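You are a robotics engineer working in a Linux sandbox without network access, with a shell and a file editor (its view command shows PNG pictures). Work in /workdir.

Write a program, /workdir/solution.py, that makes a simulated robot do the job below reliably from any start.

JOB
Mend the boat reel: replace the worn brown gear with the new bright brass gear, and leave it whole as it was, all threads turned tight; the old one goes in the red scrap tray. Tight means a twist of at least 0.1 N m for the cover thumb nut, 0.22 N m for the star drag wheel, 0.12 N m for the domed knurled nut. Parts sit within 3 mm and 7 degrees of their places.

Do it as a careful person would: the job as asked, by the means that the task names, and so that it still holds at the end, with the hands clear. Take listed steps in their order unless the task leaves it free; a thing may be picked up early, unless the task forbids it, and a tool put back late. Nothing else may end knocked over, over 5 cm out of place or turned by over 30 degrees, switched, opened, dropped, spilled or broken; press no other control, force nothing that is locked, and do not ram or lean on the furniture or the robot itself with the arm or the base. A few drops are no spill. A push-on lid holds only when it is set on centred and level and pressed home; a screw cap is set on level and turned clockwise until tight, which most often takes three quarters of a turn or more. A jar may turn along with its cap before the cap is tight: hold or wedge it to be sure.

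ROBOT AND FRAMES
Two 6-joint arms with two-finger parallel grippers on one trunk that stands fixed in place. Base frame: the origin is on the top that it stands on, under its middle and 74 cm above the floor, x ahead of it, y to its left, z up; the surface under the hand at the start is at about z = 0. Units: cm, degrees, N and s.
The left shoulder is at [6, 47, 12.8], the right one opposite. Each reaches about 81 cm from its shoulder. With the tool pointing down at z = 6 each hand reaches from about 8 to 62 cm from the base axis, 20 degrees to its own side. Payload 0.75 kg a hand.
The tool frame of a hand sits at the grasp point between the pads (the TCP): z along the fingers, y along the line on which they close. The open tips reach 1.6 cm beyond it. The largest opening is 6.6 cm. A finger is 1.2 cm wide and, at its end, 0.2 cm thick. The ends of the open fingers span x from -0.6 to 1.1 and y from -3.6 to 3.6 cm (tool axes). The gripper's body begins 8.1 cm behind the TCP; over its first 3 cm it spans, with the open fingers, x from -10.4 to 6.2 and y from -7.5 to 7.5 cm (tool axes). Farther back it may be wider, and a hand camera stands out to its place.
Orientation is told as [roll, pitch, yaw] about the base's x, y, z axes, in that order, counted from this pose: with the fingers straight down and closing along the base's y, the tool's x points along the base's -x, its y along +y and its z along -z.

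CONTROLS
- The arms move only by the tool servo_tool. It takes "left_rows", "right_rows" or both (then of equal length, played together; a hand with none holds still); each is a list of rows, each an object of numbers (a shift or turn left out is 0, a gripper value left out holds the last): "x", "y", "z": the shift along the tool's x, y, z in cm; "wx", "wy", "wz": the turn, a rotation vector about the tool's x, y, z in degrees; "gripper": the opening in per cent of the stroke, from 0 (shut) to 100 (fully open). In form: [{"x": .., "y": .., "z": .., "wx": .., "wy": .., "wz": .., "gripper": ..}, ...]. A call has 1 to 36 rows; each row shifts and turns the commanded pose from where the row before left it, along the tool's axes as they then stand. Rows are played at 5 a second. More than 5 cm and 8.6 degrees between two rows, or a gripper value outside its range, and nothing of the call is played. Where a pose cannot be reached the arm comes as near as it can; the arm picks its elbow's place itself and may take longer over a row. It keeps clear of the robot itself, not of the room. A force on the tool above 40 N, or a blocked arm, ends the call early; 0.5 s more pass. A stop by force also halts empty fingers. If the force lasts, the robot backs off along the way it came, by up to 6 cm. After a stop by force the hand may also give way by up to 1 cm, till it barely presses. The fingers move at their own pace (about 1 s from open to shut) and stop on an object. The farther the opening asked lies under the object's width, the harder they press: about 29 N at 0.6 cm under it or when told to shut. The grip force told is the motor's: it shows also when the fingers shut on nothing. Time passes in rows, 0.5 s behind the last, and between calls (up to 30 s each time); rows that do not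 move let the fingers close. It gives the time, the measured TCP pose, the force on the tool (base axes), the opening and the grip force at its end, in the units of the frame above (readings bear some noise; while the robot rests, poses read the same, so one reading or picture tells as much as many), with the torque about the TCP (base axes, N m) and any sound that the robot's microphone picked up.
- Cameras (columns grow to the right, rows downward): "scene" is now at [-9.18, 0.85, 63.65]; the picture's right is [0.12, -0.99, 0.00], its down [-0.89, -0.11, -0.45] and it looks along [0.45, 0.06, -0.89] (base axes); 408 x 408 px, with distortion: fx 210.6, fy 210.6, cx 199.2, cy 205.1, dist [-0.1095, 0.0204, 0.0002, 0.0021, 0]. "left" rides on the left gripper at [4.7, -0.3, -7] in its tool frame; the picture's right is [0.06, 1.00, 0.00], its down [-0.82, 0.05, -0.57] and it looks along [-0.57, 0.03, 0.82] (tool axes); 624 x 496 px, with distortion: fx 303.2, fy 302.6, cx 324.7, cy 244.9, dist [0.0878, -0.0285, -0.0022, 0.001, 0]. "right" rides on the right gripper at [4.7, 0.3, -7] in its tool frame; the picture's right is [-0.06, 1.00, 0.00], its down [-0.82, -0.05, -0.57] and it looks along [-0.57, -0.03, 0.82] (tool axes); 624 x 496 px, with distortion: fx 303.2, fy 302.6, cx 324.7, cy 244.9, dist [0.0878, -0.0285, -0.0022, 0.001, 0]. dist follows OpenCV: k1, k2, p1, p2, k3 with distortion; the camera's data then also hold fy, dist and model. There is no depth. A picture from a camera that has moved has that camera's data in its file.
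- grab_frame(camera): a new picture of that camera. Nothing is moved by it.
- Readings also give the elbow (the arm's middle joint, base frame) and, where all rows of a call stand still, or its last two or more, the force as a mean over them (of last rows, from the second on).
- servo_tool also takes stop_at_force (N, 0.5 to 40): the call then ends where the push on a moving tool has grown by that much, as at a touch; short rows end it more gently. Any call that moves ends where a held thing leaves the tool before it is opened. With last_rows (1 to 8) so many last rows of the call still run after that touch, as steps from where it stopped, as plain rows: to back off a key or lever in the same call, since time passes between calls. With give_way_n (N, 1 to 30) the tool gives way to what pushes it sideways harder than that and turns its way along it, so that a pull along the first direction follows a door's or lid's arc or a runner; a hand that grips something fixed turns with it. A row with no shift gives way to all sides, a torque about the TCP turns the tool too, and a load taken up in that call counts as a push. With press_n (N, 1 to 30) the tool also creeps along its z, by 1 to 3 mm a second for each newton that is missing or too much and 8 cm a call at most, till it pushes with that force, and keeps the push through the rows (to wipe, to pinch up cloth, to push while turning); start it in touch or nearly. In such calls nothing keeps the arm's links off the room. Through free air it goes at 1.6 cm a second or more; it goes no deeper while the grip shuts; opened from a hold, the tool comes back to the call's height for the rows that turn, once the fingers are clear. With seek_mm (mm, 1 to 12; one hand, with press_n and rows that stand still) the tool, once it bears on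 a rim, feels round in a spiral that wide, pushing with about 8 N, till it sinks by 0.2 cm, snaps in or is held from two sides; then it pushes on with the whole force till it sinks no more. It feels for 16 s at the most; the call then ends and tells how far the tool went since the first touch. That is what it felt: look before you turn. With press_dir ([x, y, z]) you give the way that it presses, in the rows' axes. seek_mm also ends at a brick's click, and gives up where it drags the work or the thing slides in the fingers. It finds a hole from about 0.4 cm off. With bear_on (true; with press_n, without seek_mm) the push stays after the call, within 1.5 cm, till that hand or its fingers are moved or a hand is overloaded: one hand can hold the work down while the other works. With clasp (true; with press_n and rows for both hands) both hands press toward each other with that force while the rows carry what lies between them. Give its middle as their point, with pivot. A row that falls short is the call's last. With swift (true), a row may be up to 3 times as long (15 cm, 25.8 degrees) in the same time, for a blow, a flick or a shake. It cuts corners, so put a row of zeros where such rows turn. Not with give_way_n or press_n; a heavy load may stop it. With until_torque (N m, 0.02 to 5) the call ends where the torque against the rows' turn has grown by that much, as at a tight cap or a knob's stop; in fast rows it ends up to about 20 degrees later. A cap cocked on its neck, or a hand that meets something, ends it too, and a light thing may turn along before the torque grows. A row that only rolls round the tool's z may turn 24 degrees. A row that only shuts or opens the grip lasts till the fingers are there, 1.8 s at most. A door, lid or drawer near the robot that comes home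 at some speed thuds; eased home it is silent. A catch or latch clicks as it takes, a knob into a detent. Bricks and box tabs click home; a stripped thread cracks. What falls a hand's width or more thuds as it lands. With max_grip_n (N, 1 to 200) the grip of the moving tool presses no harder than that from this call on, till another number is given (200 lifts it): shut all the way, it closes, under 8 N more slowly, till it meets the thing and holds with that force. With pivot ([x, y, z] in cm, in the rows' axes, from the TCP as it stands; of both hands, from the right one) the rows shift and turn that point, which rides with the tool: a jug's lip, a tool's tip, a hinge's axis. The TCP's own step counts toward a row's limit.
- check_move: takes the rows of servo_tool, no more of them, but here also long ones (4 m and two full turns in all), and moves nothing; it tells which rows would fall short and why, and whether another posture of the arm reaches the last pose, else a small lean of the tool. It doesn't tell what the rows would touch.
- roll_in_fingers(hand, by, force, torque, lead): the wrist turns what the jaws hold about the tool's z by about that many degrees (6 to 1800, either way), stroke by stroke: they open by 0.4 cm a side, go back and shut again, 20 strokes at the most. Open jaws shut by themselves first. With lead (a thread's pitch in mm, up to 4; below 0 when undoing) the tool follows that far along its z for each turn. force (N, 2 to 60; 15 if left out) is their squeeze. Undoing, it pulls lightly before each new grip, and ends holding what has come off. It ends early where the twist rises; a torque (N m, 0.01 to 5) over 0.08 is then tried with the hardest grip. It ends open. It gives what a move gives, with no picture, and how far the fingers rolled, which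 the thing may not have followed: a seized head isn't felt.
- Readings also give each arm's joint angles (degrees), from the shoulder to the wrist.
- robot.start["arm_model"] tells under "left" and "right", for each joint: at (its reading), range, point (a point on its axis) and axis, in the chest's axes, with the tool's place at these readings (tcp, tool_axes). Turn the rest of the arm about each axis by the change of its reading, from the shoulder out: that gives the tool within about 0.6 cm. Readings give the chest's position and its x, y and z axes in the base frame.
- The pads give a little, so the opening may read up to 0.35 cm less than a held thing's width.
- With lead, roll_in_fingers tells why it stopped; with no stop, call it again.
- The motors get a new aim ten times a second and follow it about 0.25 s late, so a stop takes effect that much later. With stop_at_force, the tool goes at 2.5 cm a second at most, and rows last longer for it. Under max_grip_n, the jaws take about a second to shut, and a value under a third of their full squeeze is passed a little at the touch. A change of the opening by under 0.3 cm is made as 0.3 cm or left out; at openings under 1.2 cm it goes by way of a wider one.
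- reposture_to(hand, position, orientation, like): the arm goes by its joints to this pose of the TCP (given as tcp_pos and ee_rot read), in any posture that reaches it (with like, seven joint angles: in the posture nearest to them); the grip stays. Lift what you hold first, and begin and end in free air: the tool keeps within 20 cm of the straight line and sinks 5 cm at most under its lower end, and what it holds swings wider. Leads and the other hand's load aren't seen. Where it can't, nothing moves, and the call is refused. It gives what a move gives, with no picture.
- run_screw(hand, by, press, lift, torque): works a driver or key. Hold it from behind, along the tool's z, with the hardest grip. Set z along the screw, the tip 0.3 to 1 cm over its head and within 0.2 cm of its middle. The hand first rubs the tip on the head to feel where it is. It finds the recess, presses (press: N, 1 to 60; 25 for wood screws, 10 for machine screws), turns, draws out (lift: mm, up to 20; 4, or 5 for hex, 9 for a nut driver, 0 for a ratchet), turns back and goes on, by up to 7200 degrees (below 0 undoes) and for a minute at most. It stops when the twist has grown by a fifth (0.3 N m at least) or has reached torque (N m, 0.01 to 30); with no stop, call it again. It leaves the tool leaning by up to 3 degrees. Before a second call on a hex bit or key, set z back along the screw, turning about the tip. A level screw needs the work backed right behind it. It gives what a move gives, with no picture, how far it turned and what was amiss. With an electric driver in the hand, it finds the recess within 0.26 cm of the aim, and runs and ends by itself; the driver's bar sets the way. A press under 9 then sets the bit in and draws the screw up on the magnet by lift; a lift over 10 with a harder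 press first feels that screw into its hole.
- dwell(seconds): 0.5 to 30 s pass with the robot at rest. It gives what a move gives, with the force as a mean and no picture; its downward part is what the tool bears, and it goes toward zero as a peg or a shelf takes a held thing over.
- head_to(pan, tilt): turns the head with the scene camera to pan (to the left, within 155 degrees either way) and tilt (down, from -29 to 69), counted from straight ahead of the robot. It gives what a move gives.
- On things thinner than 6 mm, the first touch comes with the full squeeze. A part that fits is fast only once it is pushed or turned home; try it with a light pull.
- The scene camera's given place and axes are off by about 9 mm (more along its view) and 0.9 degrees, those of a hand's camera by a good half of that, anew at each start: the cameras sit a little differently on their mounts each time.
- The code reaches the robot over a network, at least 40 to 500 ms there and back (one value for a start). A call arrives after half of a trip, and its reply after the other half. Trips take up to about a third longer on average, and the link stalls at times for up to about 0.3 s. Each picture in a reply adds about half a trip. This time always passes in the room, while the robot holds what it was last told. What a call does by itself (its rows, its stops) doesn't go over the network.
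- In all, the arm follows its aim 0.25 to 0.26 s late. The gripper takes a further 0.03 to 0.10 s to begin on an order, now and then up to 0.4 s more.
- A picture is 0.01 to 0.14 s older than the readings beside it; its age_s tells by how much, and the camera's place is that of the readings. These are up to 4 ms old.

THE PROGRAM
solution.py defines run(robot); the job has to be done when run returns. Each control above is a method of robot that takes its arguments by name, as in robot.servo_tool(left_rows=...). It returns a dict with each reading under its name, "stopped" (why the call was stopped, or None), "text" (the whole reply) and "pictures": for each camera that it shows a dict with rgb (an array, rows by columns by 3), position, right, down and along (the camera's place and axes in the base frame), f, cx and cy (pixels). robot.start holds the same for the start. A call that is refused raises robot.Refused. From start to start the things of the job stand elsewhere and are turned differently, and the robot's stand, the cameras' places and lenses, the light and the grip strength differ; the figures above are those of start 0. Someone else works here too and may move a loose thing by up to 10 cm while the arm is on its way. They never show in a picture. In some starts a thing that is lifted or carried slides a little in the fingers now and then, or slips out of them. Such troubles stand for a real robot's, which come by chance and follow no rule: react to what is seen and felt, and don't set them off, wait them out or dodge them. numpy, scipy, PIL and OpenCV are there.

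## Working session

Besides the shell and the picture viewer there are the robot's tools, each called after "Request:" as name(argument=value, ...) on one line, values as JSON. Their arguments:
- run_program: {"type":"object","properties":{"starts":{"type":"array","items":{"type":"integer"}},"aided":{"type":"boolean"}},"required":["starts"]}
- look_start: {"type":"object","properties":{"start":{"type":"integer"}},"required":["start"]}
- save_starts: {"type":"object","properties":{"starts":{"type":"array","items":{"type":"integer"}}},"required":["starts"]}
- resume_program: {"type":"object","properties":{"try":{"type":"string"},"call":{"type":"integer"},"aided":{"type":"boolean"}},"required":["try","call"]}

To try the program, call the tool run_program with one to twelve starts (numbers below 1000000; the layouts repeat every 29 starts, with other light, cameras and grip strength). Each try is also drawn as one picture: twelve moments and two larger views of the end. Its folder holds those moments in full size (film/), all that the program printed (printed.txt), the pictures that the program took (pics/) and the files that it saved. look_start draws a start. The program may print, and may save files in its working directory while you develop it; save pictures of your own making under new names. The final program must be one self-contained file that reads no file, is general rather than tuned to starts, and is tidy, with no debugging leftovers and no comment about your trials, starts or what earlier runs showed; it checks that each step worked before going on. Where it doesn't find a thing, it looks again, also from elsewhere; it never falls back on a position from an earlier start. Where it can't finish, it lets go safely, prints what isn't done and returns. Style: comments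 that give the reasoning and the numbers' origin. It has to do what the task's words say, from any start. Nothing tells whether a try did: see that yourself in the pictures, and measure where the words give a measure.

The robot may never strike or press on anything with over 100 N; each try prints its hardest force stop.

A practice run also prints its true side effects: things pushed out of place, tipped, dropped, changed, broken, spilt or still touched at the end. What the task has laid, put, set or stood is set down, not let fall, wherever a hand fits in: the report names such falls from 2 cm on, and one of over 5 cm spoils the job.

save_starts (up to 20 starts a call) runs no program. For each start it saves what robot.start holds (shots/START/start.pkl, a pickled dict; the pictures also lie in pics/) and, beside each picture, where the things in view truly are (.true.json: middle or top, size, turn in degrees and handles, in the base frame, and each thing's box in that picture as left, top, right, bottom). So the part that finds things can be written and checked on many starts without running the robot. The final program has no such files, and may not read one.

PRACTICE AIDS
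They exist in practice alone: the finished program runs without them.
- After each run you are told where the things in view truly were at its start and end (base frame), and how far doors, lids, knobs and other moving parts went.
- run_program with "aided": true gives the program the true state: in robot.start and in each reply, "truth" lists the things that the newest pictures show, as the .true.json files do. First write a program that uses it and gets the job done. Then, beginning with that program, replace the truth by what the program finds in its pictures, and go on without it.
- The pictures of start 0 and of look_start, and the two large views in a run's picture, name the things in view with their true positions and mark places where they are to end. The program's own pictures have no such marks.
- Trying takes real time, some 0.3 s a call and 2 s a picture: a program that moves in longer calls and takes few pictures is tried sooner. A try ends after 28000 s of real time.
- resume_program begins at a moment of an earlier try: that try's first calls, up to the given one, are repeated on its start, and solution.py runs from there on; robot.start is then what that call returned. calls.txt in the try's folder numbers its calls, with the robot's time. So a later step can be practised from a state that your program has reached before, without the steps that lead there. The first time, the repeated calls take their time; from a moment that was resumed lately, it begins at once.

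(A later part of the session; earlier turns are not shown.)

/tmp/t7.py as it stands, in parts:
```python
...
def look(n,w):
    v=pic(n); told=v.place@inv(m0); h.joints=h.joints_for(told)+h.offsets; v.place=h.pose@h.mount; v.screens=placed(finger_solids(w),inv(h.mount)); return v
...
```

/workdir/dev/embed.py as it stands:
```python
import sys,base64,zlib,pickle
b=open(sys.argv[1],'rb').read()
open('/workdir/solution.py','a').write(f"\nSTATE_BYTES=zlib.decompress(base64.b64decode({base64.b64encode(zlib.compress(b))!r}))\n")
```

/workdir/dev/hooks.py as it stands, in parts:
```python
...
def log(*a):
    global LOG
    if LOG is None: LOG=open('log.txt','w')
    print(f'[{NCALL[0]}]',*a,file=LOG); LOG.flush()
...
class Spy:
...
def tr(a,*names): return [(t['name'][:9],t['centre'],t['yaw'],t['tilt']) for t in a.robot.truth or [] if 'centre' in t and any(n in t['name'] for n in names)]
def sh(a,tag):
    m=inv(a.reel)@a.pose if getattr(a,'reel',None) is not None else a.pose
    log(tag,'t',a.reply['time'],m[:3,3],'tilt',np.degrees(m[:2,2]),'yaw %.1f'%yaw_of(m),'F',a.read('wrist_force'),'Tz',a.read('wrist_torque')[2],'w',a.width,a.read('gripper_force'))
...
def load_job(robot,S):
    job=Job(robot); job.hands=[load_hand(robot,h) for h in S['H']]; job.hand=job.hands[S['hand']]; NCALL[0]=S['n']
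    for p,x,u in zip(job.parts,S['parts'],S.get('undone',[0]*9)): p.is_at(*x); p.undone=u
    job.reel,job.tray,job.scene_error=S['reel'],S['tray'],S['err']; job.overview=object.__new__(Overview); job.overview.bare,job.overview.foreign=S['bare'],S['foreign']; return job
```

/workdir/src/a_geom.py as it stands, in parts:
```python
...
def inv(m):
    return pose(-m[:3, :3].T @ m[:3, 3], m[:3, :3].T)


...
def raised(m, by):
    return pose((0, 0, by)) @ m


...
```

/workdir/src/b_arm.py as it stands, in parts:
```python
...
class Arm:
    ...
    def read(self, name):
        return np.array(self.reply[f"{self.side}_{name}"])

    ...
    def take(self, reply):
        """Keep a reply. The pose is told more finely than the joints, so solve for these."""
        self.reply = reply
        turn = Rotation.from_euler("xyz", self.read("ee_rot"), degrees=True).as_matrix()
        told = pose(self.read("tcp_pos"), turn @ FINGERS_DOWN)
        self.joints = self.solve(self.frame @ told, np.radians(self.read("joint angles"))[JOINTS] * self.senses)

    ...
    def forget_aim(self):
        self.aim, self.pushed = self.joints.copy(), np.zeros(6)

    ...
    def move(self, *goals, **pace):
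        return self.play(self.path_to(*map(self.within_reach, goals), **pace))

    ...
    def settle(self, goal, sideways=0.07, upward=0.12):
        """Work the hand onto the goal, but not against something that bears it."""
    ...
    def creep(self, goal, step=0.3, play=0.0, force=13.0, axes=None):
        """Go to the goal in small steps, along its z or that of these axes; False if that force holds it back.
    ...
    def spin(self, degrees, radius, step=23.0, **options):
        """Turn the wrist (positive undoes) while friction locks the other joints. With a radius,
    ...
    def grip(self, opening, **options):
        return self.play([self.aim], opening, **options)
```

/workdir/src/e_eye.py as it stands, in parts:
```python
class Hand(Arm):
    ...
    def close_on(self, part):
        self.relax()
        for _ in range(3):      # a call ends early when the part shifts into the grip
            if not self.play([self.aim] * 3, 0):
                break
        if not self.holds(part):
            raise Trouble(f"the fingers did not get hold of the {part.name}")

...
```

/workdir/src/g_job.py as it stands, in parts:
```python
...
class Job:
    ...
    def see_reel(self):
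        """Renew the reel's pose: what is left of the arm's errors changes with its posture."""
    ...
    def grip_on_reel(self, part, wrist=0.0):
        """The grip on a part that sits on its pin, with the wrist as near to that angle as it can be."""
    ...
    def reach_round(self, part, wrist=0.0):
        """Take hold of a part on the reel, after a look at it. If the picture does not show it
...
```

```bash
cd /workdir && cat src/d_models.py src/e_eye.py src/h_run.py; sed -n 283,378p src/g_job.py
```

```text
# ----------------------------------------------------------------------------
# The reel and its parts. All sizes were measured in close-up pictures.
# The reel's frame lies on the bench under the shaft, with y toward the studs;
# a part's frame lies at its foot, on the axis of its hole.
# ----------------------------------------------------------------------------

STUDS = [(2.1, 4.13), (-2.1, 4.13)]
SPOOL = (0, 2.51)
SHAFT_TOP, STUD_TOP = 15.6, 11.5
PITCH = 0.1     # of all the threads


def drum(stuff, z0, z1, radius, top=None, at=(0, 0), edges="bts", corners=32, **options):
    return Solid(stuff, z0, z1, circle(radius, at, corners), circle(top or radius, at, corners), edges, **options)


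def ring(z, radius, at=(0, 0), edges="T"):
    """The rim of a hole or washer, on a top ("T") or an underside ("B")."""
    return drum("ring", z - 0.01, z, radius, at=at, edges=edges, corners=int(8 + 16 * radius))


def cover_plan(inset):
    points = np.vstack([circle(2.37 - inset, corners=96)] + [circle(0.78 - inset, at) for at in STUDS])
    hull = cv2.convexHull(points.astype(np.float32))[:, 0].astype(float)
    hull = np.vstack([hull, hull[:1]])
    way = np.r_[0, np.cumsum(np.linalg.norm(np.diff(hull, axis=0), axis=1))]
    marks = np.arange(80) * way[-1] / 80
    return np.c_[np.interp(marks, way, hull[:, 0]), np.interp(marks, way, hull[:, 1])]


FRAME = [Solid("cream", 0, 1.15, box(-6.22, 9.29, -4.34, 9.36), edges="bt", per_side=20),
         Solid("cream", 1.15, 8.2, box(5.5, 8.41, 0.92, 4.1), edges="ts", per_side=6, per_upright=6),
         drum("steel", 1.15, 7.94, 4.85, at=SPOOL, edges="", corners=16),
         drum("maroon", 7.94, 8.4, 4.94, at=SPOOL, edges="bt", corners=96),
         drum("brass", 8.4, 13.9, 0.5, edges="ts", corners=20, per_upright=12),
         drum("steel", 13.9, 15.3, 0.31, edges="s", corners=20, per_upright=5)]
FRAME += [drum("steel", 10.7, 11.4, 0.25, at=at, edges="s", corners=12) for at in STUDS]

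DOME = [drum("brass", -0.05, 1.25, 1.02, edges="Bts", per_upright=5), drum("brass", 1.25, 1.5, 1.02, 0.6, edges="ts"),
        ring(-0.05, 0.42, edges="B")]
NUT = [drum("steel", 0.27, 1.37, 1.01, edges="BTs"), ring(1.37, 0.29),
       drum("hub", 0, 0.27, 0.51, edges="B", corners=20), ring(0, 0.27, edges="B")]
SLEEVE = [drum("white", 0, 2.4, 0.9, edges="BTs", per_upright=6), ring(2.4, 0.54), ring(0, 0.54, edges="B")]
HANDLE = [Solid("steel", 0.3, 0.48, box(-0.6, 0.6, -5.82, 5.82), edges="bt", per_side=24),
          drum("steel", 0, 0.57, 0.91, edges="bT"), ring(0.57, 0.33)]
HANDLE += [drum("black", *sizes, at=(0, y), edges=edges, corners=20) for y in (5.13, -5.13)
           for sizes, edges in (((1.06, 2.86, 0.77, 1.04), "bts"), ((2.86, 3.3, 1.04, 0.86), "ts"))]
KNOB_GRIPS = [hand_down((0, y, 3.9), yaw) for y in (5.13, -5.13) for yaw in (0, 180)]     # to stand it up
STAR = [Solid("brass", 0.11, 0.86, np.array([[0.7, -0.58], [2.91, -0.29], [2.91, 0.29], [0.7, 0.58]]),
              edges="bt", per_side=6).moved(upright(yaw=72 * k - 90)) for k in range(5)]
STAR += [drum("brass", 0, 1.04, 1.15, edges="bT"), ring(1.04, 0.67)]
COVER = [Solid("maroon", 0, 2.0, cover_plan(0), per_side=2), Solid("maroon", 2.0, 2.2, cover_plan(0.25), edges="t"),
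         drum("steel", 2.2, 2.92, 1.43, edges="T"), ring(2.92, 0.97)] + [ring(2.2, 0.32, at) for at in STUDS]
WORN_GEAR = [drum("brown", 0, 0.97, 1.8, edges="Bt", corners=48), ring(0.99, 1.5),
             drum("hub", 0.97, 1.44, 1.02, edges="T"), ring(1.44, 0.54), ring(0, 0.54, edges="B")]
NEW_GEAR = [drum("teeth", 0, 1.0, 1.84, edges="T", corners=36), drum("hub", 1.0, 1.48, 0.99, edges="T"),
            ring(1.48, 0.57), drum("teeth", 0, 0.01, 1.78, edges="B", corners=36), ring(0, 0.57, edges="B")]


class Part:
    """A loose part: its shape, its seat on the reel, and how it is held.

    `grips` are poses of the hand in the part's frame, `width` is what the jaws read on it,
    `period` the turn after which it looks the same (0 if it is round). A threaded part has
    a `thread` length, and has to be turned `tight` (N m). After a fall it may lie at one of its
    `leans`; a `reversible` part is as good upside down."""

    def __init__(self, name, solids, seat, grips, width, period=0, thread=0.0, tight=0.0,
                 leans=(0, 90, 180), reversible=False):
        self.name, self.solids, self.seat, self.width = name, solids, pose(seat), width
        self.period, self.thread, self.tight = period, thread, tight
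        self.keyed = period >= 180      # it has to go back turned as it was
        self.grips = [upright(yaw=yaw) @ grip for yaw in np.arange(0, 360, period or 15) for grip in grips]
        self.crank = spacing(grips[0][:3, 3], 0)
        self.opening = min(STROKE, 1.15 * width + 0.9)
        self.pin_top = STUD_TOP if solids in (NUT, COVER) else SHAFT_TOP
        self.points = np.vstack([points for solid in solids for points in (solid.corners, solid.samples[:, :3])])
        self.middle = (self.points.min(0) + self.points.max(0)) / 2
        self.radius = np.linalg.norm((self.points - self.middle)[:, :2], axis=1).max()
        self.turns, self.undone = 360 * thread / PITCH, 0.0     # degrees from the seat: to the thread's end, and now
        self.leans, self.flip, self.tumbled = leans, 180 if reversible else 360, False
        self.is_at("reel", self.seat)

    def attitudes(self, step):
        """The ways it may lie, at headings that many degrees apart, or 8 mm at its rim if that is less."""
        step = min(step, np.degrees(0.8 / self.radius))
        return [upright(yaw=yaw) @ pose(axes=rot([0, np.radians(lean), 0]))
                for lean in (self.leans if self.tumbled else [0])
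                for yaw in np.arange(0, 360 if lean == 90 else self.period or 1, step if lean == 90 else min(step, 12))]

    @property
    def skew(self):
        """How far the fingers that hold it are pitched off its axis."""
        return wrap(np.degrees(np.arctan2(self.pose[0, 2], -self.pose[2, 2])), self.flip)

    def is_at(self, where, m):
        """Its pose is kept in the frame of the "reel" or the "hand"; in the base frame when it
        is on the "bench", and when it is "lost" (then it tells where it was last)."""
        self.where, self.pose = where, m


def reel_parts():
    """From the top down. The fingertips reach 1.6 cm beyond the TCP: each grip leaves them
    just clear of the part below. The star is taken by the tips of two arms; the line between
    them passes its axis by 0.6 cm, which is half a pad's width."""
    def at(*place, yaw=0):
        return [hand_down(place, yaw)]
    return [Part("domed nut", DOME, (0, 0, 14.5), at(0, 0, 1.9), 1.96, thread=0.6, tight=0.12),
            Part("handle", HANDLE, (0, 0, 13.9), at(0, -0.2, 1.6, yaw=-90), 1.72, 180, leans=(0, 90)),
            Part("star drag wheel", STAR, (0, 0, 12.7), at(0, -0.45, 1.6, yaw=90), 5.46, 72, 0.4, 0.22, (0,), True),
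            Part("spacer sleeve", SLEEVE, (0, 0, 10.3), at(0, 0, 3.0), 1.68, leans=(0, 90), reversible=True),
            Part("far thumb nut", NUT, (*STUDS[0], 10.6), at(0, 0, 1.85), 1.85, thread=0.6, tight=0.1),
            Part("near thumb nut", NUT, (*STUDS[1], 10.6), at(0, 0, 1.85), 1.85, thread=0.6, tight=0.1),
            Part("cover", COVER, (0, 0, 8.4), at(0, 0.6, 2.3, yaw=-90) + at(0, 1.25, 2.3, yaw=90), 4.96, 360),
            Part("worn gear", WORN_GEAR, (0, 0, 8.8), at(0, 0, 1.8), 3.7, reversible=True),
            Part("new gear", NEW_GEAR, (0, 0, 8.8), at(0, 0, 1.8), 3.7)]


class Hand(Arm):
    """An arm with its camera."""

    def __init__(self, robot, side):
        super().__init__(robot, side)
        self.mount = None       # the camera's pose on the hand
        self.reel = None        # the reel's pose, as this arm's readings have it
        self.sightings = []

    def look(self):
        view = View(self.robot.grab_frame(camera=self.side)["pictures"][self.side])
        if self.mount is None:
            self.mount = inv(self.pose) @ view.place
        view.place = self.pose @ self.mount
        view.screens = placed(finger_solids(self.width), inv(self.mount))
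        return view

    def holds(self, part):
        return abs(self.width - part.width) < 0.4

    def reach_down(self, part, goal, *tolerances):
        """Lower the open fingers round the part; they may meet the ground just short of the goal."""
        if not self.creep(goal, 0.4):
            short = -apply(inv(goal), self.pose[:3, 3])[2]
            if short > 0.45:
                raise Trouble(f"the fingers do not get down round the {part.name}")
            goal = backed(goal, short)
        self.settle(goal, *tolerances)

    def close_on(self, part):
        self.relax()
        for _ in range(3):      # a call ends early when the part shifts into the grip
            if not self.play([self.aim] * 3, 0):
                break
        if not self.holds(part):
            raise Trouble(f"the fingers did not get hold of the {part.name}")

    def calibrate_camera(self):
        views, openings = [], []
        for opening in (1.6, 3.2, 4.8, STROKE):
            self.grip(opening)
            views.append(self.look())
            openings.append(self.width)
        self.mount, quality = find_mount(views, openings, self.mount)
        return quality

    def calibrate_joints(self, reel):
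        """Joint offsets (and the reel's place) that explain all sightings of the level reel."""
        def misses(x):
            parts = [x[:6] / np.radians(1.5)]
            for joints, m, firmness in self.sightings:
                miss = to_six(inv(upright([x[6], x[7], 0], x[8])) @ self.forward(joints + x[:6]) @ self.mount @ m)
                # What offsets cannot explain (play, sag) comes to 0.7 mm and 0.15 degrees.
                spread = np.linalg.inv(firmness) + np.diag(np.r_[[0.07] * 3, np.radians([0.15] * 3)] ** 2)
                parts.append(np.linalg.solve(np.linalg.cholesky(spread), miss))
            return np.concatenate(parts)
        x = least_squares(misses, np.r_[self.offsets, reel[:2, 3], yaw_of(reel)], loss="soft_l1", f_scale=2).x
        self.offsets = x[:6]
        return upright([x[6], x[7], 0], x[8])




def run(robot):
    job = Job(robot)
    steps = job.plan()
    try:
        job.find_reel()
        while steps:
            job.do(*steps[0])
            steps.pop(0)
    except Exception as trouble:        # whatever it is, the hands must still let go safely
        print(f"Stopped, because {trouble}.")
        print("Not done:", ", ".join(f"{step.__name__} the {part.name}" for step, part in steps))
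    job.leave()
        leaflets = foreign & (CELLS[..., 0] > self.reel[0, 3] + 18)
        points += [CELLS[covered & (away > part.radius + 1) & (away < 6)] + [0, 0, 0.5],
                   CELLS[covered & (away > 7) & (away < 18)][::7] + [0, 0, 1.5]]
        points = np.vstack(points + [CELLS[foreign][::11] + [0, 0, 6], CELLS[leaflets][::11] + [0, 0, 14]])
        return np.vstack([balls, np.c_[points, np.full(len(points), 0.3)]])

    def easiest(self, options, part, things):
        """Of (cost, hand poses): the first pose of the least crowded option that the arm can take.
        A cost of 70 means that some part of the hand would be 2 cm deep in something."""
        def total(cost, goals):
            wrists = [abs(self.hand.wrist_at(goal)) + 180 - lean_of(goal) for goal in goals]
            cost += sum(map(strain, wrists)) + abs(self.hand.wrist_at(goals[0]) - self.hand.wrist) / 150
            return cost + sum(crowding(goal, part.opening, things) for goal in goals)

        for cost, goals in sorted(((total(*option), option[1]) for option in options), key=lambda option: option[0]):
            if cost < 70 and all(map(self.hand.can_take, goals)):
                log('easiest', round(cost, 1), round(180 - lean_of(goals[0])), round(self.hand.wrist_at(goals[0])))  #D
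                return goals[0]
        raise NoRoom(f"there is no room for the hand at the {part.name}")

    def best_grip(self, part):
        """Along the part's axis if that can be; else pitched, so as to stand it up in few goes."""
        hand, lying, middle = self.hand, part.pose, apply(part.pose, part.middle)
        if abs(wrap(lean_of(lying), 90)) < 7:
            lying = pose(middle) @ settled(lying) @ pose(-part.middle)
        ground, options = apply(lying, part.points)[:, 2].min(), []
        for grip in KNOB_GRIPS if part.solids is HANDLE and lean_of(lying) > 45 else part.grips:
            at_reel = part.keyed * strain(hand.wrist_at(hand.reel @ part.seat @ grip))
            for swing in range(-180, 180, 15):
                goal, skew = clear_of(ground, pitched(lying @ grip, swing)), wrap(swing, part.flip)
                lean, goes = 180 - lean_of(goal), (skew != 0) + np.ceil((abs(skew) - PITCH_LIMIT) / 90)
                if lean < PITCH_LIMIT + 1 and abs(goal[2, 1]) < (0.5 if skew == 0 else 0.25):
                    failures = sum(np.linalg.norm(rotvec(inv(failed) @ goal)) < 0.4 for failed in self.failed_grips)
                    options.append((at_reel + 8 * goes + lean / 60 + 8 * failures, [goal]))
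        return self.easiest(options, part, self.obstacles(part, middle))

    def best_release(self, part, spot):
        """Where the hand sets its part down as near to upright as it can. If that is on its
        side, there has to be room for the grip that then stands it up."""
        hand, options = self.hand, []
        left_over = 90 * np.sign(part.skew) * np.ceil((abs(part.skew) - PITCH_LIMIT - 10) / 90)
        for wrist in range(-120, 121, 15):
            level = hand.down_at(spot + [0, 0, 2], wrist)
            lying = resting(part, spot, settled(pitched(level, part.skew - left_over) @ part.pose))
            later = [pitched(level, -PITCH_LIMIT * np.sign(left_over))] if left_over else []
            options.append((0, [clear_of(spot[2], lying @ inv(part.pose))] + later))
        return self.easiest(options, part, self.obstacles(part, spot))

    def grip_on_reel(self, part, wrist=0.0):
        """The grip on a part that sits on its pin, with the wrist as near to that angle as it can be."""
        hand = self.hand
        level = hand.reel @ upright([*part.seat[:2, 3], part.pose[2, 3]], yaw_of(part.pose))
        if not part.period:
            return hand.down_at((level @ part.grips[0])[:3, 3], wrist)
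        return min((level @ grip for grip in part.grips),
                   key=lambda goal: abs(hand.wrist_at(goal) - wrist) + 360 * (abs(hand.wrist_at(goal)) > WRIST_RANGE))

    def hands_for(self, place, height):
        """Those that reach the place, or else the nearer one."""
        return ([hand for hand in self.hands if hand.reaches(hand.down_at([*place[:2], height], 0))]
                or [min(self.hands, key=lambda hand: spacing(hand.shoulder, place))])

    # ---- at the bench

    def confirm(self, part, radius):
        if not self.see_on_bench(part, radius):
            part.is_at("lost", part.pose)
            raise Trouble(f"the {part.name} is not where it was")

    def look_down_on(self, part):
        """From as low as there is room for the level hand, and with a hand's width in view."""
        hand, middle = self.hand, apply(part.pose, part.middle)

        def above(height, wrist):       # drawn in so far that the way down to it is within reach, too
            return raised(hand.within_reach(hand.down_at(middle + [0, 0, height + APPROACH], wrist)), -APPROACH)

        options = [(height / 2 + abs(wrist) / 60, [above(height, wrist)])
                   for height in (8, 12, 16, 20) for wrist in range(-120, 121, 30)]
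        hand.grip(STROKE)
        hand.travel(self.easiest(options, part, self.obstacles(part, middle)))
        self.confirm(part, 3)

    def pick_up(self, part):
        hand = self.hand
        self.look_down_on(part)
        goal = self.best_grip(part)
        for _ in range(3):
            if abs(hand.wrist_at(goal) - hand.wrist_at(hand.pose)) > 30 or lean_of(inv(hand.pose) @ goal) > 30:
                hand.travel(backed(goal, 3.6))
            else:
                hand.move(backed(goal, 3.6))
            self.confirm(part, 1.5)
            goal, before = self.best_grip(part), goal
            if np.abs(to_six(inv(before) @ goal)).max() < 0.4:
                break
        self.failed_grips.append(goal)
```

```bash
cd /workdir && cat /tmp/probe.py; sed -n 20,45p runs/052_start2004/calls.txt | cut -c1-420; cat mk.sh; cat dev/main.py; cat dev/lib.py | head -120; ls dev
```

```text
def run(robot):
    robot=Spy(robot); S=pickle.loads(STATE_BYTES); job=load_job(robot,S); h=job.hand; h.take(robot.start); h.forget_aim()
    log(extra(robot.start)); job.see_reel(); sh(h,'at'); part=job.stack[0]
    log([t for t in robot.truth if 'domed' in t['name'] or 'twin' in t['name']])
    g=job.grip_on_reel(part,-80); h.reach_down(part,g); h.close_on(part); sh(h,'closed')
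    for k in [3,3,4,4]:
        h.spin(k,0,4); v=h.look(); log(round(h.wrist,1),tr(h,'domed')[0][2],h.read('wrist_torque')[2],h.width,(inv(h.reel)@h.pose)[:3,3])
    print(open('log.txt').read())
20 27.8 s servo_tool
21 27.9 s grab_frame
22 29.8 s servo_tool
23 29.9 s grab_frame
24 31.4 s servo_tool
25 33.4 s servo_tool
26 33.5 s grab_frame
27 34.7 s servo_tool
28 35.6 s servo_tool
29 36.4 s servo_tool
30 37.2 s servo_tool
31 38.1 s servo_tool
32 38.9 s servo_tool
33 39.7 s servo_tool
34 40.5 s servo_tool
35 41.3 s servo_tool
36 42.1 s servo_tool
37 43.5 s servo_tool
38 45.3 s servo_tool
39 46.3 s servo_tool
40 47.9 s servo_tool
41 48.7 s servo_tool
42 49.5 s servo_tool
43 50.3 s servo_tool
44 51.1 s servo_tool
45 51.9 s servo_tool
#!/bin/bash
cd /workdir; cat src/[a-g]_*.py dev/hooks.py "$@" > solution.py; python3 -m py_compile solution.py
LAST=99
def run(robot):
    robot=Spy(robot)
    if 'STATE_BYTES' in globals(): S=pickle.loads(STATE_BYTES); job=load_job(robot,S); k0=S['k']
    else: job=Job(robot); job.find_reel(); k0=0
    try:
        for k,(step,part) in list(enumerate(job.plan()))[k0:LAST]:
            save_job(job,k); log('STEP',step.__name__,part.name); job.do(step,part)
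        save_job(job,k+1); job.leave(); log('DONE'); print('DONE')
    except Exception as t: import traceback; log(traceback.format_exc()); log('GAVE UP',t); print('GAVE UP',t)
    finally: dump()
import glob,pickle,os,sys
for f in sorted(glob.glob('/workdir/src/[a-g]_*.py')): exec(compile(open(f).read(),f,'exec'))
np.set_printoptions(precision=2,suppress=True,linewidth=200)
def load(stem):
    stem=stem[:-4] if stem[-4:] in('.png','.pkl') else stem
    d=pickle.load(open(stem+'.pkl','rb')); d['rgb']=cv2.imread(stem+'.png')[:,:,::-1]
    v=View(d); v.d=d; v.raw=d['rgb']; v.name=stem; v.place=d['place']
    v.screens=v.fingers=placed(finger_solids(d['width']),inv(d['mount'])) if d.get('mount') is not None else []
    return v
def d6(M): return np.r_[M[:3,3],np.degrees(rotvec(M))]
def draw(v,f,box=160,sc=2,label=''):
    im=cv2.resize(v.raw[...,::-1],None,fx=sc,fy=sc,interpolation=cv2.INTER_CUBIC)
    uv=v.pixel(apply(f.m,f.outline.points)); good=f.good if len(getattr(f,'good',[]))==len(uv) else np.zeros(len(uv))
    for p,g in zip(uv,good): cv2.circle(im,tuple(np.round((p+.5)*sc-.5).astype(int).tolist()),1,(0,255,0) if g else (255,0,255),-1)
    c=np.round(((uv.min(0)+uv.max(0))/2 if len(uv) else v.centre)*sc).astype(int); b=box; im=np.pad(im,((b,b),(b,b),(0,0)))[c[1]:c[1]+2*b,c[0]:c[0]+2*b].copy()
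    cv2.putText(im,f"{v.name[-4:]} {f.quality:.2f} {label}",(4,2*b-6),0,.45,(0,255,255),1); return im
def grid(ims,cols):
    ims=ims+[ims[0]*0]*(-len(ims)%cols); return np.vstack([np.hstack(ims[i:i+cols]) for i in range(0,len(ims),cols)])
def bundle(obs,model,p,sig={},radii=(6,4,3,2,2,2),minq=.3):
    "obs: dicts v,m,exp,doubt,screens"
    p=dict(p); p0=dict(p); K=[k for k in p if sig.get(k,.2)>0]
    for r in radii:
        H=np.diag([1/sig.get(k,.2)**2 for k in K]); g=H@np.array([p[k]-p0[k] for k in K])
        S=model(p); dE=[np.vstack([s.samples for s in model({**p,k:p[k]+1e-3})])[:,:3] for k in K]
        for o in obs:
            v=o['v']; f=o['f']=Fit(v,o['m'],S,o['screens'],o['exp'],o['doubt'],radii=(r,r)); M=o['m']=f.m
            if f.quality<minq*(r<4) or len(f.outline.points)<12: continue
            X=f.outline.points; tg,n,w=f.outline.matches(M,r); uv=v.pixel(apply(M,X)); e=((uv-tg)*n).sum(1); W=.25*w/(1+(e/(.4*r))**2)**2
            Jp=np.stack([((v.pixel(apply(M@from_six(d*1e-4),X))-uv)*n).sum(1)*1e4 for d in np.eye(6)],1)
            Jm=np.stack([((v.pixel(apply(M,d[f.outline.index]))-uv)*n).sum(1)*1e3 for d in dE],1)
            P=np.diag(np.r_[o['doubt'][:3],np.radians(o['doubt'][3:])]**-2.)
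            rhs=Jp.T@(W[:,None]*np.c_[Jm,e]); rhs[:,-1]+=P@to_six(inv(o['exp'])@M)
            A=np.linalg.solve(Jp.T@(W[:,None]*Jp)+P,rhs); B=Jm.T@(W[:,None]*(np.c_[Jm,e]-Jp@A))
            H+=B[:,:-1]; g+=B[:,-1]
        for k,d in zip(K,np.linalg.solve(H,g)): p[k]-=d
    print(len(obs),'q',np.mean([o['f'].quality for o in obs]).round(2),'dict('+','.join(f'{k}={v:.2f}' for k,v in p.items())+')')
    return p
ba.py
ba0.py
base0.py
base1.py
crop.py
e1.py
e2.py
e3.py
e4.py
e5.py
e6.py
ed.py
edge0.py
embed.py
fing.py
g1.py
g2.py
g3.py
hooks.py
inhand.py
kin0.py
lg.py
lib.py
m1.py
m2.py
main.py
main_short.py
mont.py
plot.py
poses.pkl
r1.py
r2.py
r3.py
reel0.py
s1.py
s2.py
s3.py
s4.py
sum.py
t_check.py
t_drop.py
t_foreign.py
t_handle.py
t_lean.py
t_locate.py
t_pad.py
t_right.py
t_search.py
t_shape.py
t_shots.py
tr.py
vis0.py
x0.py
x1.py
x2.py
x3.py
x4.py
x5.py
x6.py
x7.py
x8.py
x9.py
```

```bash
cd /workdir && cat dev/hooks.py; for r in 059 060 061 062 063; do echo == $r; cat runs/${r}_start2004/printed.txt | cut -c1-700; done
```

```text
import pickle, time
np.set_printoptions(precision=2,suppress=True,linewidth=200)
LOG=None; NPIC=[0]; NCALL=[0]
def log(*a):
    global LOG
    if LOG is None: LOG=open('log.txt','w')
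    print(f'[{NCALL[0]}]',*a,file=LOG); LOG.flush()
def d6(M): return np.r_[M[:3,3],np.degrees(rotvec(M))]
def err6(a,G): return np.r_[a.pose[:3,3]-G[:3,3],np.degrees(rotvec(a.pose@inv(G)))]
def extra(r): return ' | '.join(l for l in r['text'].split('\n') if not l.startswith(('left_','right_','time','chest','head','left joints','right joints','taken','stops so far')))
class Spy:
    def __init__(s,r): s.r=r; s.start=r.start; s.Refused=r.Refused; s.truth=r.start.get('truth'); s.pic=None
    def __getattr__(s,n):
        def f(**k):
            r=getattr(s.r,n)(**k); NCALL[0]+=1
            if n=='grab_frame': s.truth=r.get('truth'); s.pic=r['pictures'][k['camera']]
            e=extra(r)[:90] if n=='check_move' and 'short' in r['text'] else '' if n=='check_move' else extra(r)
            if e: log('   >>',n,{a:b for a,b in k.items() if 'rows' not in a},e)
            return r
        return f
_look=Hand.look
def look(s):
    v=_look(s); p=s.robot.pic; v.name=f'p{NCALL[0]:04d}'; v.raw=p['rgb']
    d={k:x for k,x in p.items() if k!='rgb'}; d.update(truth=s.robot.truth,side=s.side,joints=s.joints,offsets=s.offsets,mount=s.mount,place=v.place,width=s.width,tool=s.pose,reel=getattr(s,'reel',None))
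    pickle.dump(d,open(v.name+'.pkl','wb')); cv2.imwrite(v.name+'.png',p['rgb'][:,:,::-1])
    return v
Hand.look=look
def tr(a,*names): return [(t['name'][:9],t['centre'],t['yaw'],t['tilt']) for t in a.robot.truth or [] if 'centre' in t and any(n in t['name'] for n in names)]
def sh(a,tag):
    m=inv(a.reel)@a.pose if getattr(a,'reel',None) is not None else a.pose
    log(tag,'t',a.reply['time'],m[:3,3],'tilt',np.degrees(m[:2,2]),'yaw %.1f'%yaw_of(m),'F',a.read('wrist_force'),'Tz',a.read('wrist_torque')[2],'w',a.width,a.read('gripper_force'))
REC=[]
_play=Arm.play
def play(s,path,opening=None,**k):
    q0=s.joints.copy(); a0=s.aim.copy(); r=_play(s,path,opening,**k)
    m,J=s.forward(s.joints,True); J=J.copy(); J[:3]/=100
    w=np.r_[s.read('wrist_force'),s.read('wrist_torque')]
    REC.append(dict(n=NCALL[0],side=s.side,t=s.reply['time'],q0=q0,a0=a0,path=np.array(path),q=s.joints.copy(),w=w,tau=J.T@w,J=J,m=m,stopped=r,k=k,opening=opening,width=s.width,tag=TAG[0]))
    return r
TAG=['']
Arm.play=play
def dump(): pickle.dump(REC,open('rec.pkl','wb'))
import base64,zlib
def save_state(name,**objs):
    keep={}
    for k,o in objs.items(): keep[k]={a:b for a,b in o.__dict__.items() if a not in('robot','reply')} if hasattr(o,'__dict__') else o
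    keep['n']=NCALL[0]; pickle.dump(keep,open(f'state_{name}.pkl','wb')); log('CHECKPOINT',name); dump()
def load_hand(robot,d):
    h=object.__new__(Hand); h.__dict__.update(d); h.robot=robot; h.reply=robot.start
    h.limits=Hand(robot.first,h.side).limits if 0 else np.radians(np.array([[-175,175],[-104,70],[2,178],[-175,175],[9,126],[-175,175]])+[6,-6])
    if 'senses' not in d:
        h.frame=pose(); h.senses=k=np.array([1,1,1,1,1,h.sign]); h.axes=h.axes*k[:,None]
        for n in('zero','joints','aim','pushed','offsets'): setattr(h,n,getattr(h,n)*k)
    return h
KEYS={'domed nut':'domed','handle':'twin','star drag wheel':'star','spacer sleeve':'sleeve','far thumb nut':'thumb','near thumb nut':'thumb','cover':'case','worn gear':'worn','new gear':'bright'}
def truth(job,part): return 'TRUE '+' '.join(f"{t['centre']} y{t['yaw']:.0f} t{t['tilt']}" for t in job.robot.truth or [] if 'centre' in t and KEYS[part.name] in t['name'])
PEEK=[False]
def peek(job,part):
    if not PEEK[0]: return ''
    return job.hand.look().name+' '+truth(job,part)
def TWISTS(part): return [1.5*part.tight]*2
def save_job(job,k):
    H=[{a:b for a,b in h.__dict__.items() if a not in('robot','reply')} for h in job.hands]
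    o=job.overview
    pickle.dump(dict(H=H,hand=job.hands.index(job.hand),parts=[(p.where,p.pose) for p in job.parts],undone=[p.undone for p in job.parts],reel=job.reel,tray=job.tray,err=job.scene_error,bare=o.bare,foreign=o.foreign,k=k,n=NCALL[0]),open(f'state_{k}.pkl','wb')); log('CHECKPOINT',k,'t',job.hand.reply['time']); dump()
def load_job(robot,S):
    job=Job(robot); job.hands=[load_hand(robot,h) for h in S['H']]; job.hand=job.hands[S['hand']]; NCALL[0]=S['n']
    for p,x,u in zip(job.parts,S['parts'],S.get('undone',[0]*9)): p.is_at(*x); p.undone=u
    job.reel,job.tray,job.scene_error=S['reel'],S['tray'],S['err']; job.overview=object.__new__(Overview); job.overview.bare,job.overview.foreign=S['bare'],S['foreign']; return job
== 059
[23] 
[24] reel p0024 0.82 [-0.01  0.05  0.03 -0.09 -0.01 -0.14]
[24] seen t 46.3 [ 0.01 -0.02 16.4 ] tilt [-0.31  0.92] yaw -151.1 F [ 3.4 -9.   1.8] Tz -0.03 w 1.96 30.3
[26] -83.6 -91.0 0.18 1.96 [ 0.01 -0.02 16.4 ]
[28] -85.4 -93.0 0.2 1.96 [ 0.01 -0.02 16.4 ]
[30] -87.6 -95.0 0.23 1.96 [ 0.01 -0.02 16.4 ]
[32] -87.7 -95.0 -0.13 1.96 [ 0.01 -0.03 16.4 ]
[34] -86.9 -95.0 -0.13 1.96 [ 0.   -0.03 16.4 ]
[36] -85.9 -95.0 -0.19 1.96 [-0.01 -0.03 16.4 ]
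[38] -84.9 -94.0 -0.22 1.96 [-0.01 -0.03 16.4 ]
[40] -84.4 -93.0 -0.19 1.96 [-0.01 -0.03 16.4 ]
[42] -83.2 -92.0 -0.15 1.96 [-0.01 -0.03 16.4 ]
[44] -82.2 -91.0 -0.12 1.96 [-0.01 -0.03 16.4 ]
[46] -80.1 -89.0 -0.15 1.96 [-0.01 -0.03 16.4 ]
[48] -78.0 -87.0 -0.12 1.96 [-0.02 -0.03 16.4 ]
[50] -75.8 -85.0 -0.12 1.96 [-0.01 -0.03 16.4 ]
[52] -73.0 -82.0 -0.09 1.96 [-0.02 -0.03 16.4 ]
[54] -70.0 -79.0 -0.08 1.96 [-0.02 -0.03 16.4 ]
[56] -66.9 -76.0 -0.08 1.96 [-0.02 -0.03 16.4 ]
[58] -63.8 -73.0 -0.09 1.96 [-0.02 -0.03 16.41]
[60] -59.6 -69.0 -0.07 1.96 [-0.02 -0.03 16.41]
[62] -55.5 -65.0 -0.03 1.95 [-0.02 -0.03 16.41]
[64] -51.7 -61.0 -0.07 1.95 [-0.02 -0.03 16.41]
[66] -47.8 -57.0 -0.06 1.95 [-0.02 -0.02 16.41]

== 060
[26] reel p0026 0.84 [-0.02  0.02  0.01 -0.14 -0.05 -0.02]
[26] onpin p0026 domed nut 0.96 [ 0.    0.    0.03  0.21  0.3  -0.58] TRUE [22.0, -0.3, 15.3] y-90 t0
[34] seen t 40.5 [-0.06 -0.01 16.36] tilt [-0.37  1.06] yaw -151.6 F [  6.1 -15.8   3.9] Tz 0.01 w 1.94 30.4
[36] -81.4 -88.0 -0.1 1.94 [-0.06 -0.01 16.37]
[38] -79.1 -86.0 -0.14 1.94 [-0.06 -0.01 16.37]
[40] -77.4 -85.0 -0.08 1.94 [-0.06 -0.02 16.37]
[42] -74.1 -81.0 -0.09 1.94 [-0.06 -0.02 16.37]
[44] -71.0 -78.0 -0.1 1.94 [-0.06 -0.02 16.37]
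[46] -68.1 -75.0 -0.1 1.94 [-0.06 -0.02 16.37]
[48] -65.0 -72.0 -0.07 1.94 [-0.05 -0.02 16.37]
[50] -61.0 -68.0 -0.06 1.94 [-0.05 -0.02 16.37]
[52] -57.0 -64.0 -0.02 1.94 [-0.05 -0.02 16.37]

== 061
[23] 
[24] reel p0024 0.85 [ 0.01  0.05  0.05 -0.2  -0.05 -0.15]
[24] at t 42.1 [-0.04 -0.06 16.5 ] tilt [-0.35  0.81] yaw -151.2 F [ 0.7 -3.4 -2.4] Tz 0.02 w 3.2 0.0
[34] closed t 51.3 [-0.09 -0.03 16.33] tilt [-0.03 -0.12] yaw -154.4 F [ 3.8 -7.7  2.2] Tz 0.02 w 1.95 30.2
[36] -83.8 -90.0 -0.18 1.94 [-0.08 -0.03 16.33]
[38] -80.9 -90.0 -0.21 1.96 [-0.05 -0.01 16.33]
[40] -77.3 -90.0 -0.31 1.96 [ 0.02  0.   16.35]
[42] -73.3 -89.0 -0.31 1.96 [ 0.06  0.04 16.35]

== 062
[23] 
[24] reel p0024 0.85 [ 0.01  0.02  0.03 -0.12 -0.07 -0.05]
[24] at t 34.7 [ 0.39 -0.32 20.05] tilt [ 0.23 -0.21] yaw -151.0 F [ 0.5 -4.1  5.5] Tz 0.06 w 3.2 0.3
[24] [{'name': 'twin knob handle', 'centre': [22.0, -0.3, 15.6], 'size': [12.3, 2.1, 3.3], 'yaw': -90.0, 'tilt': 0, 'foot_top_z': [13.9, 17.2]}, {'name': 'domed knurled nut', 'centre': [22.0, -0.3, 15.3], 'size': [2.1, 2.1, 1.6], 'yaw': -90.0, 'tilt': 0, 'foot_top_z': [14.5, 16.0]}]
[34] closed t 44.0 [-0.02  0.02 16.39] tilt [-0.01 -0.22] yaw -151.3 F [-1.2  2.4 -0.7] Tz 0.01 w 1.96 30.2
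[36] -80.5 -88.0 -0.14 1.96 [-0.02  0.03 16.4 ]
[38] -77.2 -84.0 -0.11 1.96 [-0.02  0.03 16.4 ]
[40] -73.1 -80.0 -0.06 1.96 [-0.02  0.03 16.4 ]
[42] -68.9 -76.0 -0.1 1.96 [-0.02  0.03 16.4 ]

== 063
[23] 
[24] reel p0024 0.8 [ 0.    0.04  0.04 -0.14 -0.08 -0.11]
[24] at t 38.9 [-0.04  0.   16.09] tilt [-0.56  0.88] yaw -151.1 F [  4.6 -16.9   4.7] Tz 0.05 w 3.2 0.0
[24] [{'name': 'twin knob handle', 'centre': [22.0, -0.3, 15.6], 'size': [12.3, 2.1, 3.3], 'yaw': -90.0, 'tilt': 0, 'foot_top_z': [13.9, 17.2]}, {'name': 'domed knurled nut', 'centre': [22.0, -0.3, 15.3], 'size': [2.1, 2.1, 1.6], 'yaw': -90.0, 'tilt': 0, 'foot_top_z': [14.5, 16.0]}]
[37] closed t 50.6 [-0.02 -0.02 16.59] tilt [-0.2  -0.06] yaw -151.3 F [ 3.4 -9.7  5.8] Tz -0.02 w 1.96 30.1
[39] -80.8 -90.0 -0.2 1.96 [-0.02 -0.01 16.59]
[41] -78.1 -90.0 -0.26 1.96 [ 0.01  0.01 16.58]
[43] -74.0 -90.0 -0.32 1.96 [ 0.1   0.05 16.57]
[45] -70.5 -89.0 -0.33 1.96 [ 0.14  0.09 16.57]
```

```bash
cd /workdir && ./mk.sh /tmp/probe.py; python3 dev/embed.py runs/053_start2004/state_0.pkl
```

```text
(no output)
```

Request:
resume_program(try="052_start2004", call=31, aided=true)

```text
start 2004: the program ran to its end; ended at 51 s after 18 calls; force stops 0; side effects: bt nut is still touched; picture: runs/064_start2004/film.png
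truly, at the start (base frame, cm): bright brass gear middle [20.4, -16.9, 1.6], turned -31.0 degrees; gear case cover middle [22.0, 1.0, 9.9], turned -90.0 degrees; twin knob handle middle [22.0, -0.3, 15.6], turned -90.0 degrees; cover thumb nut middle [24.1, 3.8, 11.3], turned -90.0 degrees; cover thumb nut middle [19.9, 3.8, 11.3], turned -90.0 degrees; star drag wheel middle [22.0, -0.5, 13.2], turned -90.0 degrees; domed knurled nut middle [22.0, -0.3, 15.3], turned -90.0 degrees; red scrap tray top [21.3, 18.0, 0.4], turned -90.0 degrees; red scrap tray middle [21.3, 18.0, 1.1], turned -90.0 degrees; yellow parts board middle [22.9, -22.3, 0.9], turned -91.0 degrees; surf reel spool middle [30.8, 38.8, 3.0], turned -90.0 degrees; leaflet middle [53.4, 1.3, 13.3], turned -92.0 degrees; clutch hood middle [20.3, 38.5, 1.7], turned -90.0 degrees; white parts board middle [27.2, 45.0, 0.8], turned -90.0 degrees; roller clutch middle [19.8, 46.2, 1.6], turned -90.0 degrees; surf reel rotor middle [30.6, 50.5, 3.7], turned -90.0 degrees
truly, at the end (base frame, cm): bright brass gear middle [20.4, -16.9, 1.6], turned -31.0 degrees; gear case cover middle [22.0, 1.0, 9.9], turned -90.0 degrees; white spacer sleeve middle [22.0, -0.3, 11.5], turned -90.0 degrees; twin knob handle middle [22.0, -0.3, 15.6], turned -90.0 degrees; cover thumb nut middle [24.1, 3.8, 11.3], turned -90.0 degrees; cover thumb nut middle [19.9, 3.8, 11.3], turned -90.0 degrees; star drag wheel middle [22.0, -0.5, 13.2], turned -90.0 degrees; domed knurled nut middle [22.0, -0.3, 15.3], turned -89.0 degrees; red scrap tray top [21.3, 18.0, 0.4], turned -90.0 degrees; red scrap tray middle [21.3, 18.0, 1.1], turned -90.0 degrees; yellow parts board middle [22.9, -22.3, 0.9], turned -91.0 degrees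; leaflet middle [53.4, 1.3, 13.3], turned -92.0 degrees; clutch hood middle [20.3, 38.5, 1.7], turned -90.0 degrees; surf reel spool middle [30.8, 38.8, 3.0], turned -90.0 degrees
[23] 
[24] reel p0024 0.85 [ 0.    0.04  0.04 -0.19 -0.02 -0.13]
[24] at t 38.1 [ 0.01 -0.02 16.73] tilt [-0.13  0.88] yaw -151.1 F [  4.3 -14.5   5.2] Tz 0.0 w 3.2 0.0
[24] [{'name': 'twin knob handle', 'centre': [22.0, -0.3, 15.6], 'size': [12.3, 2.1, 3.3], 'yaw': -90.0, 'tilt': 0, 'foot_top_z': [13.9, 17.2]}, {'name': 'domed knurled nut', 'centre': [22.0, -0.3, 15.3], 'size': [2.1, 2.1, 1.6], 'yaw': -90.0, 'tilt': 0, 'foot_top_z': [14.5, 16.0]}]
[33] closed t 46.3 [ 0.03  0.   16.34] tilt [-0.    0.16] yaw -151.2 F [  4.4 -12.6   3.9] Tz 0.04 w 1.96 29.8
[35] -80.5 -90.0 -0.19 1.96 [ 0.01 -0.01 16.34]
[37] -77.7 -90.0 -0.27 1.96 [ 0.05  0.01 16.34]
[39] -74.1 -90.0 -0.3 1.96 [ 0.05  0.04 16.33]
[41] -69.9 -89.0 -0.29 1.95 [ 0.09  0.08 16.33]
```

Request:
resume_program(try="052_start2004", call=29, aided=true)

```text
start 2004: the program ran to its end; ended at 53 s after 22 calls; force stops 0; side effects: bt nut is still touched; picture: runs/065_start2004/film.png
truly, at the start (base frame, cm): bright brass gear middle [20.4, -16.9, 1.6], turned -31.0 degrees; gear case cover middle [22.0, 1.0, 9.9], turned -90.0 degrees; twin knob handle middle [22.0, -0.3, 15.6], turned -90.0 degrees; cover thumb nut middle [24.1, 3.8, 11.3], turned -90.0 degrees; cover thumb nut middle [19.9, 3.8, 11.3], turned -90.0 degrees; star drag wheel middle [22.0, -0.5, 13.2], turned -90.0 degrees; domed knurled nut middle [22.0, -0.3, 15.3], turned -90.0 degrees; red scrap tray top [21.3, 18.0, 0.4], turned -90.0 degrees; red scrap tray middle [21.3, 18.0, 1.1], turned -90.0 degrees; yellow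 parts board middle [22.9, -22.3, 0.9], turned -91.0 degrees; surf reel spool middle [30.8, 38.8, 3.0], turned -90.0 degrees; leaflet middle [53.4, 1.3, 13.3], turned -92.0 degrees; clutch hood middle [20.3, 38.5, 1.7], turned -90.0 degrees; white parts board middle [27.2, 45.0, 0.8], turned -90.0 degrees; roller clutch middle [19.8, 46.2, 1.6], turned -90.0 degrees; surf reel rotor middle [30.6, 50.5, 3.7], turned -90.0 degrees
truly, at the end (base frame, cm): bright brass gear middle [20.4, -16.9, 1.6], turned -31.0 degrees; gear case cover middle [22.0, 1.0, 9.9], turned -90.0 degrees; white spacer sleeve middle [22.0, -0.3, 11.5], turned -90.0 degrees; twin knob handle middle [22.0, -0.3, 15.6], turned -90.0 degrees; cover thumb nut middle [24.1, 3.8, 11.3], turned -90.0 degrees; cover thumb nut middle [19.9, 3.8, 11.3], turned -90.0 degrees; star drag wheel middle [22.0, -0.5, 13.2], turned -90.0 degrees; domed knurled nut middle [22.0, -0.3, 15.3], turned -77.0 degrees; red scrap tray top [21.3, 18.0, 0.4], turned -90.0 degrees; red scrap tray middle [21.3, 18.0, 1.1], turned -90.0 degrees; yellow parts board middle [22.9, -22.3, 0.9], turned -91.0 degrees; leaflet middle [53.4, 1.3, 13.3], turned -92.0 degrees; clutch hood middle [20.3, 38.5, 1.7], turned -90.0 degrees; surf reel spool middle [30.8, 38.8, 3.0], turned -90.0 degrees
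[23] 
[24] reel p0024 0.81 [ 0.01  0.04  0.04 -0.17 -0.08 -0.08]
[24] at t 36.4 [ 0.02  0.   17.33] tilt [-0.1  0.9] yaw -151.4 F [  4.9 -14.3   4.4] Tz 0.04 w 3.2 0.0
[24] [{'name': 'twin knob handle', 'centre': [22.0, -0.3, 15.6], 'size': [12.3, 2.1, 3.3], 'yaw': -90.0, 'tilt': 0, 'foot_top_z': [13.9, 17.2]}, {'name': 'domed knurled nut', 'centre': [22.0, -0.3, 15.3], 'size': [2.1, 2.1, 1.6], 'yaw': -90.0, 'tilt': 0, 'foot_top_z': [14.5, 16.0]}]
[37] closed t 48.2 [-0.05 -0.04 16.32] tilt [-0.42  0.86] yaw -151.2 F [-1.3  2.1 -2. ] Tz -0.02 w 1.96 30.3
[39] -80.6 -88.0 -0.13 1.96 [-0.04 -0.04 16.32]
[41] -77.6 -85.0 -0.09 1.96 [-0.04 -0.04 16.32]
[43] -73.4 -81.0 -0.09 1.96 [-0.04 -0.04 16.32]
[45] -69.3 -77.0 -0.1 1.96 [-0.04 -0.04 16.32]
```

```bash
cd /workdir && cat > /tmp/probe.py <<'EOF'
def run(robot):
    robot=Spy(robot); S=pickle.loads(STATE_BYTES); job=load_job(robot,S); h=job.hand; h.take(robot.start); h.forget_aim()
    part=job.stack[0]; sh(h,'at')
    h.move(raised(h.pose,3.5),step=1); robot.dwell(seconds=3)
    job.reach_round(part,-20); sh(h,'closed')
    for k in [3,3,4]:
        h.spin(k,0,4); v=h.look(); log(round(h.wrist,1),tr(h,'domed')[0][2],h.read('wrist_torque')[2],h.width,(inv(h.reel)@h.pose)[:3,3])
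    print(open('log.txt').read())
EOF
./mk.sh /tmp/probe.py; python3 dev/embed.py runs/053_start2004/state_0.pkl
```

```text
(no output)
```

Request:
resume_program(try="052_start2004", call=31, aided=true)

```text
start 2004: the program ran to its end; ended at 61 s after 24 calls; force stops 0; side effects: bt nut is still touched; picture: runs/066_start2004/film.png
truly, at the start (base frame, cm): bright brass gear middle [20.4, -16.9, 1.6], turned -31.0 degrees; gear case cover middle [22.0, 1.0, 9.9], turned -90.0 degrees; twin knob handle middle [22.0, -0.3, 15.6], turned -90.0 degrees; cover thumb nut middle [24.1, 3.8, 11.3], turned -90.0 degrees; cover thumb nut middle [19.9, 3.8, 11.3], turned -90.0 degrees; star drag wheel middle [22.0, -0.5, 13.2], turned -90.0 degrees; domed knurled nut middle [22.0, -0.3, 15.3], turned -90.0 degrees; red scrap tray top [21.3, 18.0, 0.4], turned -90.0 degrees; red scrap tray middle [21.3, 18.0, 1.1], turned -90.0 degrees; yellow parts board middle [22.9, -22.3, 0.9], turned -91.0 degrees; surf reel spool middle [30.8, 38.8, 3.0], turned -90.0 degrees; leaflet middle [53.4, 1.3, 13.3], turned -92.0 degrees; clutch hood middle [20.3, 38.5, 1.7], turned -90.0 degrees; white parts board middle [27.2, 45.0, 0.8], turned -90.0 degrees; roller clutch middle [19.8, 46.2, 1.6], turned -90.0 degrees; surf reel rotor middle [30.6, 50.5, 3.7], turned -90.0 degrees
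truly, at the end (base frame, cm): bright brass gear middle [20.4, -16.9, 1.6], turned -31.0 degrees; gear case cover middle [22.0, 1.0, 9.9], turned -90.0 degrees; twin knob handle middle [22.0, -0.3, 15.6], turned -90.0 degrees; cover thumb nut middle [24.1, 3.8, 11.3], turned -90.0 degrees; cover thumb nut middle [19.9, 3.8, 11.3], turned -90.0 degrees; star drag wheel middle [22.0, -0.5, 13.2], turned -90.0 degrees; domed knurled nut middle [22.0, -0.3, 15.3], turned -80.0 degrees; red scrap tray top [21.3, 18.0, 0.4], turned -90.0 degrees; red scrap tray middle [21.3, 18.0, 1.1], turned -90.0 degrees; yellow parts board middle [22.9, -22.3, 0.9], turned -91.0 degrees; leaflet middle [53.4, 1.3, 13.3], turned -92.0 degrees; clutch hood middle [20.3, 38.5, 1.7], turned -90.0 degrees; surf reel spool middle [30.8, 38.8, 3.0], turned -90.0 degrees
[23] at t 38.1 [ 0.01  0.02 16.78] tilt [-0.11  0.7 ] yaw -151.2 F [  4.3 -14.5   5.2] Tz 0.0 w 3.2 0.0
[28] reel p0028 0.89 [-0.    0.04  0.02 -0.01 -0.05 -0.12]
[28] onpin p0028 domed nut 1.0 [-0.   -0.   -0.01 -0.26 -0.28  0.  ] TRUE [22.0, -0.3, 15.3] y-90 t0
[41] closed t 57.3 [-0.   -0.07 16.5 ] tilt [-0.5   0.69] yaw -91.3 F [ 0.5  1.2 -0.8] Tz 0.0 w 1.99 30.0
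[43] -20.4 -87.0 -0.12 1.99 [-0.   -0.07 16.5 ]
[45] -17.2 -84.0 -0.1 1.99 [-0.   -0.07 16.5 ]
[47] -13.2 -80.0 -0.07 1.99 [-0.   -0.07 16.51]
```

```bash
cd /workdir && cat > /tmp/probe.py <<'EOF'
def run(robot):
    robot=Spy(robot); S=pickle.loads(STATE_BYTES); job=load_job(robot,S); h=job.hand; h.take(robot.start); h.forget_aim()
    part=job.stack[0]; job.see_reel(); sh(h,'at')
    for depth in (0.3,0.45,0.6):
        g=job.grip_on_reel(part,-80); h.grip(part.opening)
        h.creep(raised(g,-depth),0.3); h.look(); sh(h,'low'); log(tr(h,'twin','domed'))
        h.creep(g,0.2); h.settle(g); h.close_on(part); sh(h,'closed')
        for k in [3,-3,-1]:
            h.spin(k,0,4); v=h.look(); log(round(h.wrist,1),tr(h,'domed')[0][2],h.read('wrist_torque')[2],h.width,(inv(h.reel)@h.pose)[:3,3])
    print(open('log.txt').read())
EOF
./mk.sh /tmp/probe.py; python3 dev/embed.py runs/053_start2004/state_0.pkl
```

```text
(no output)
```

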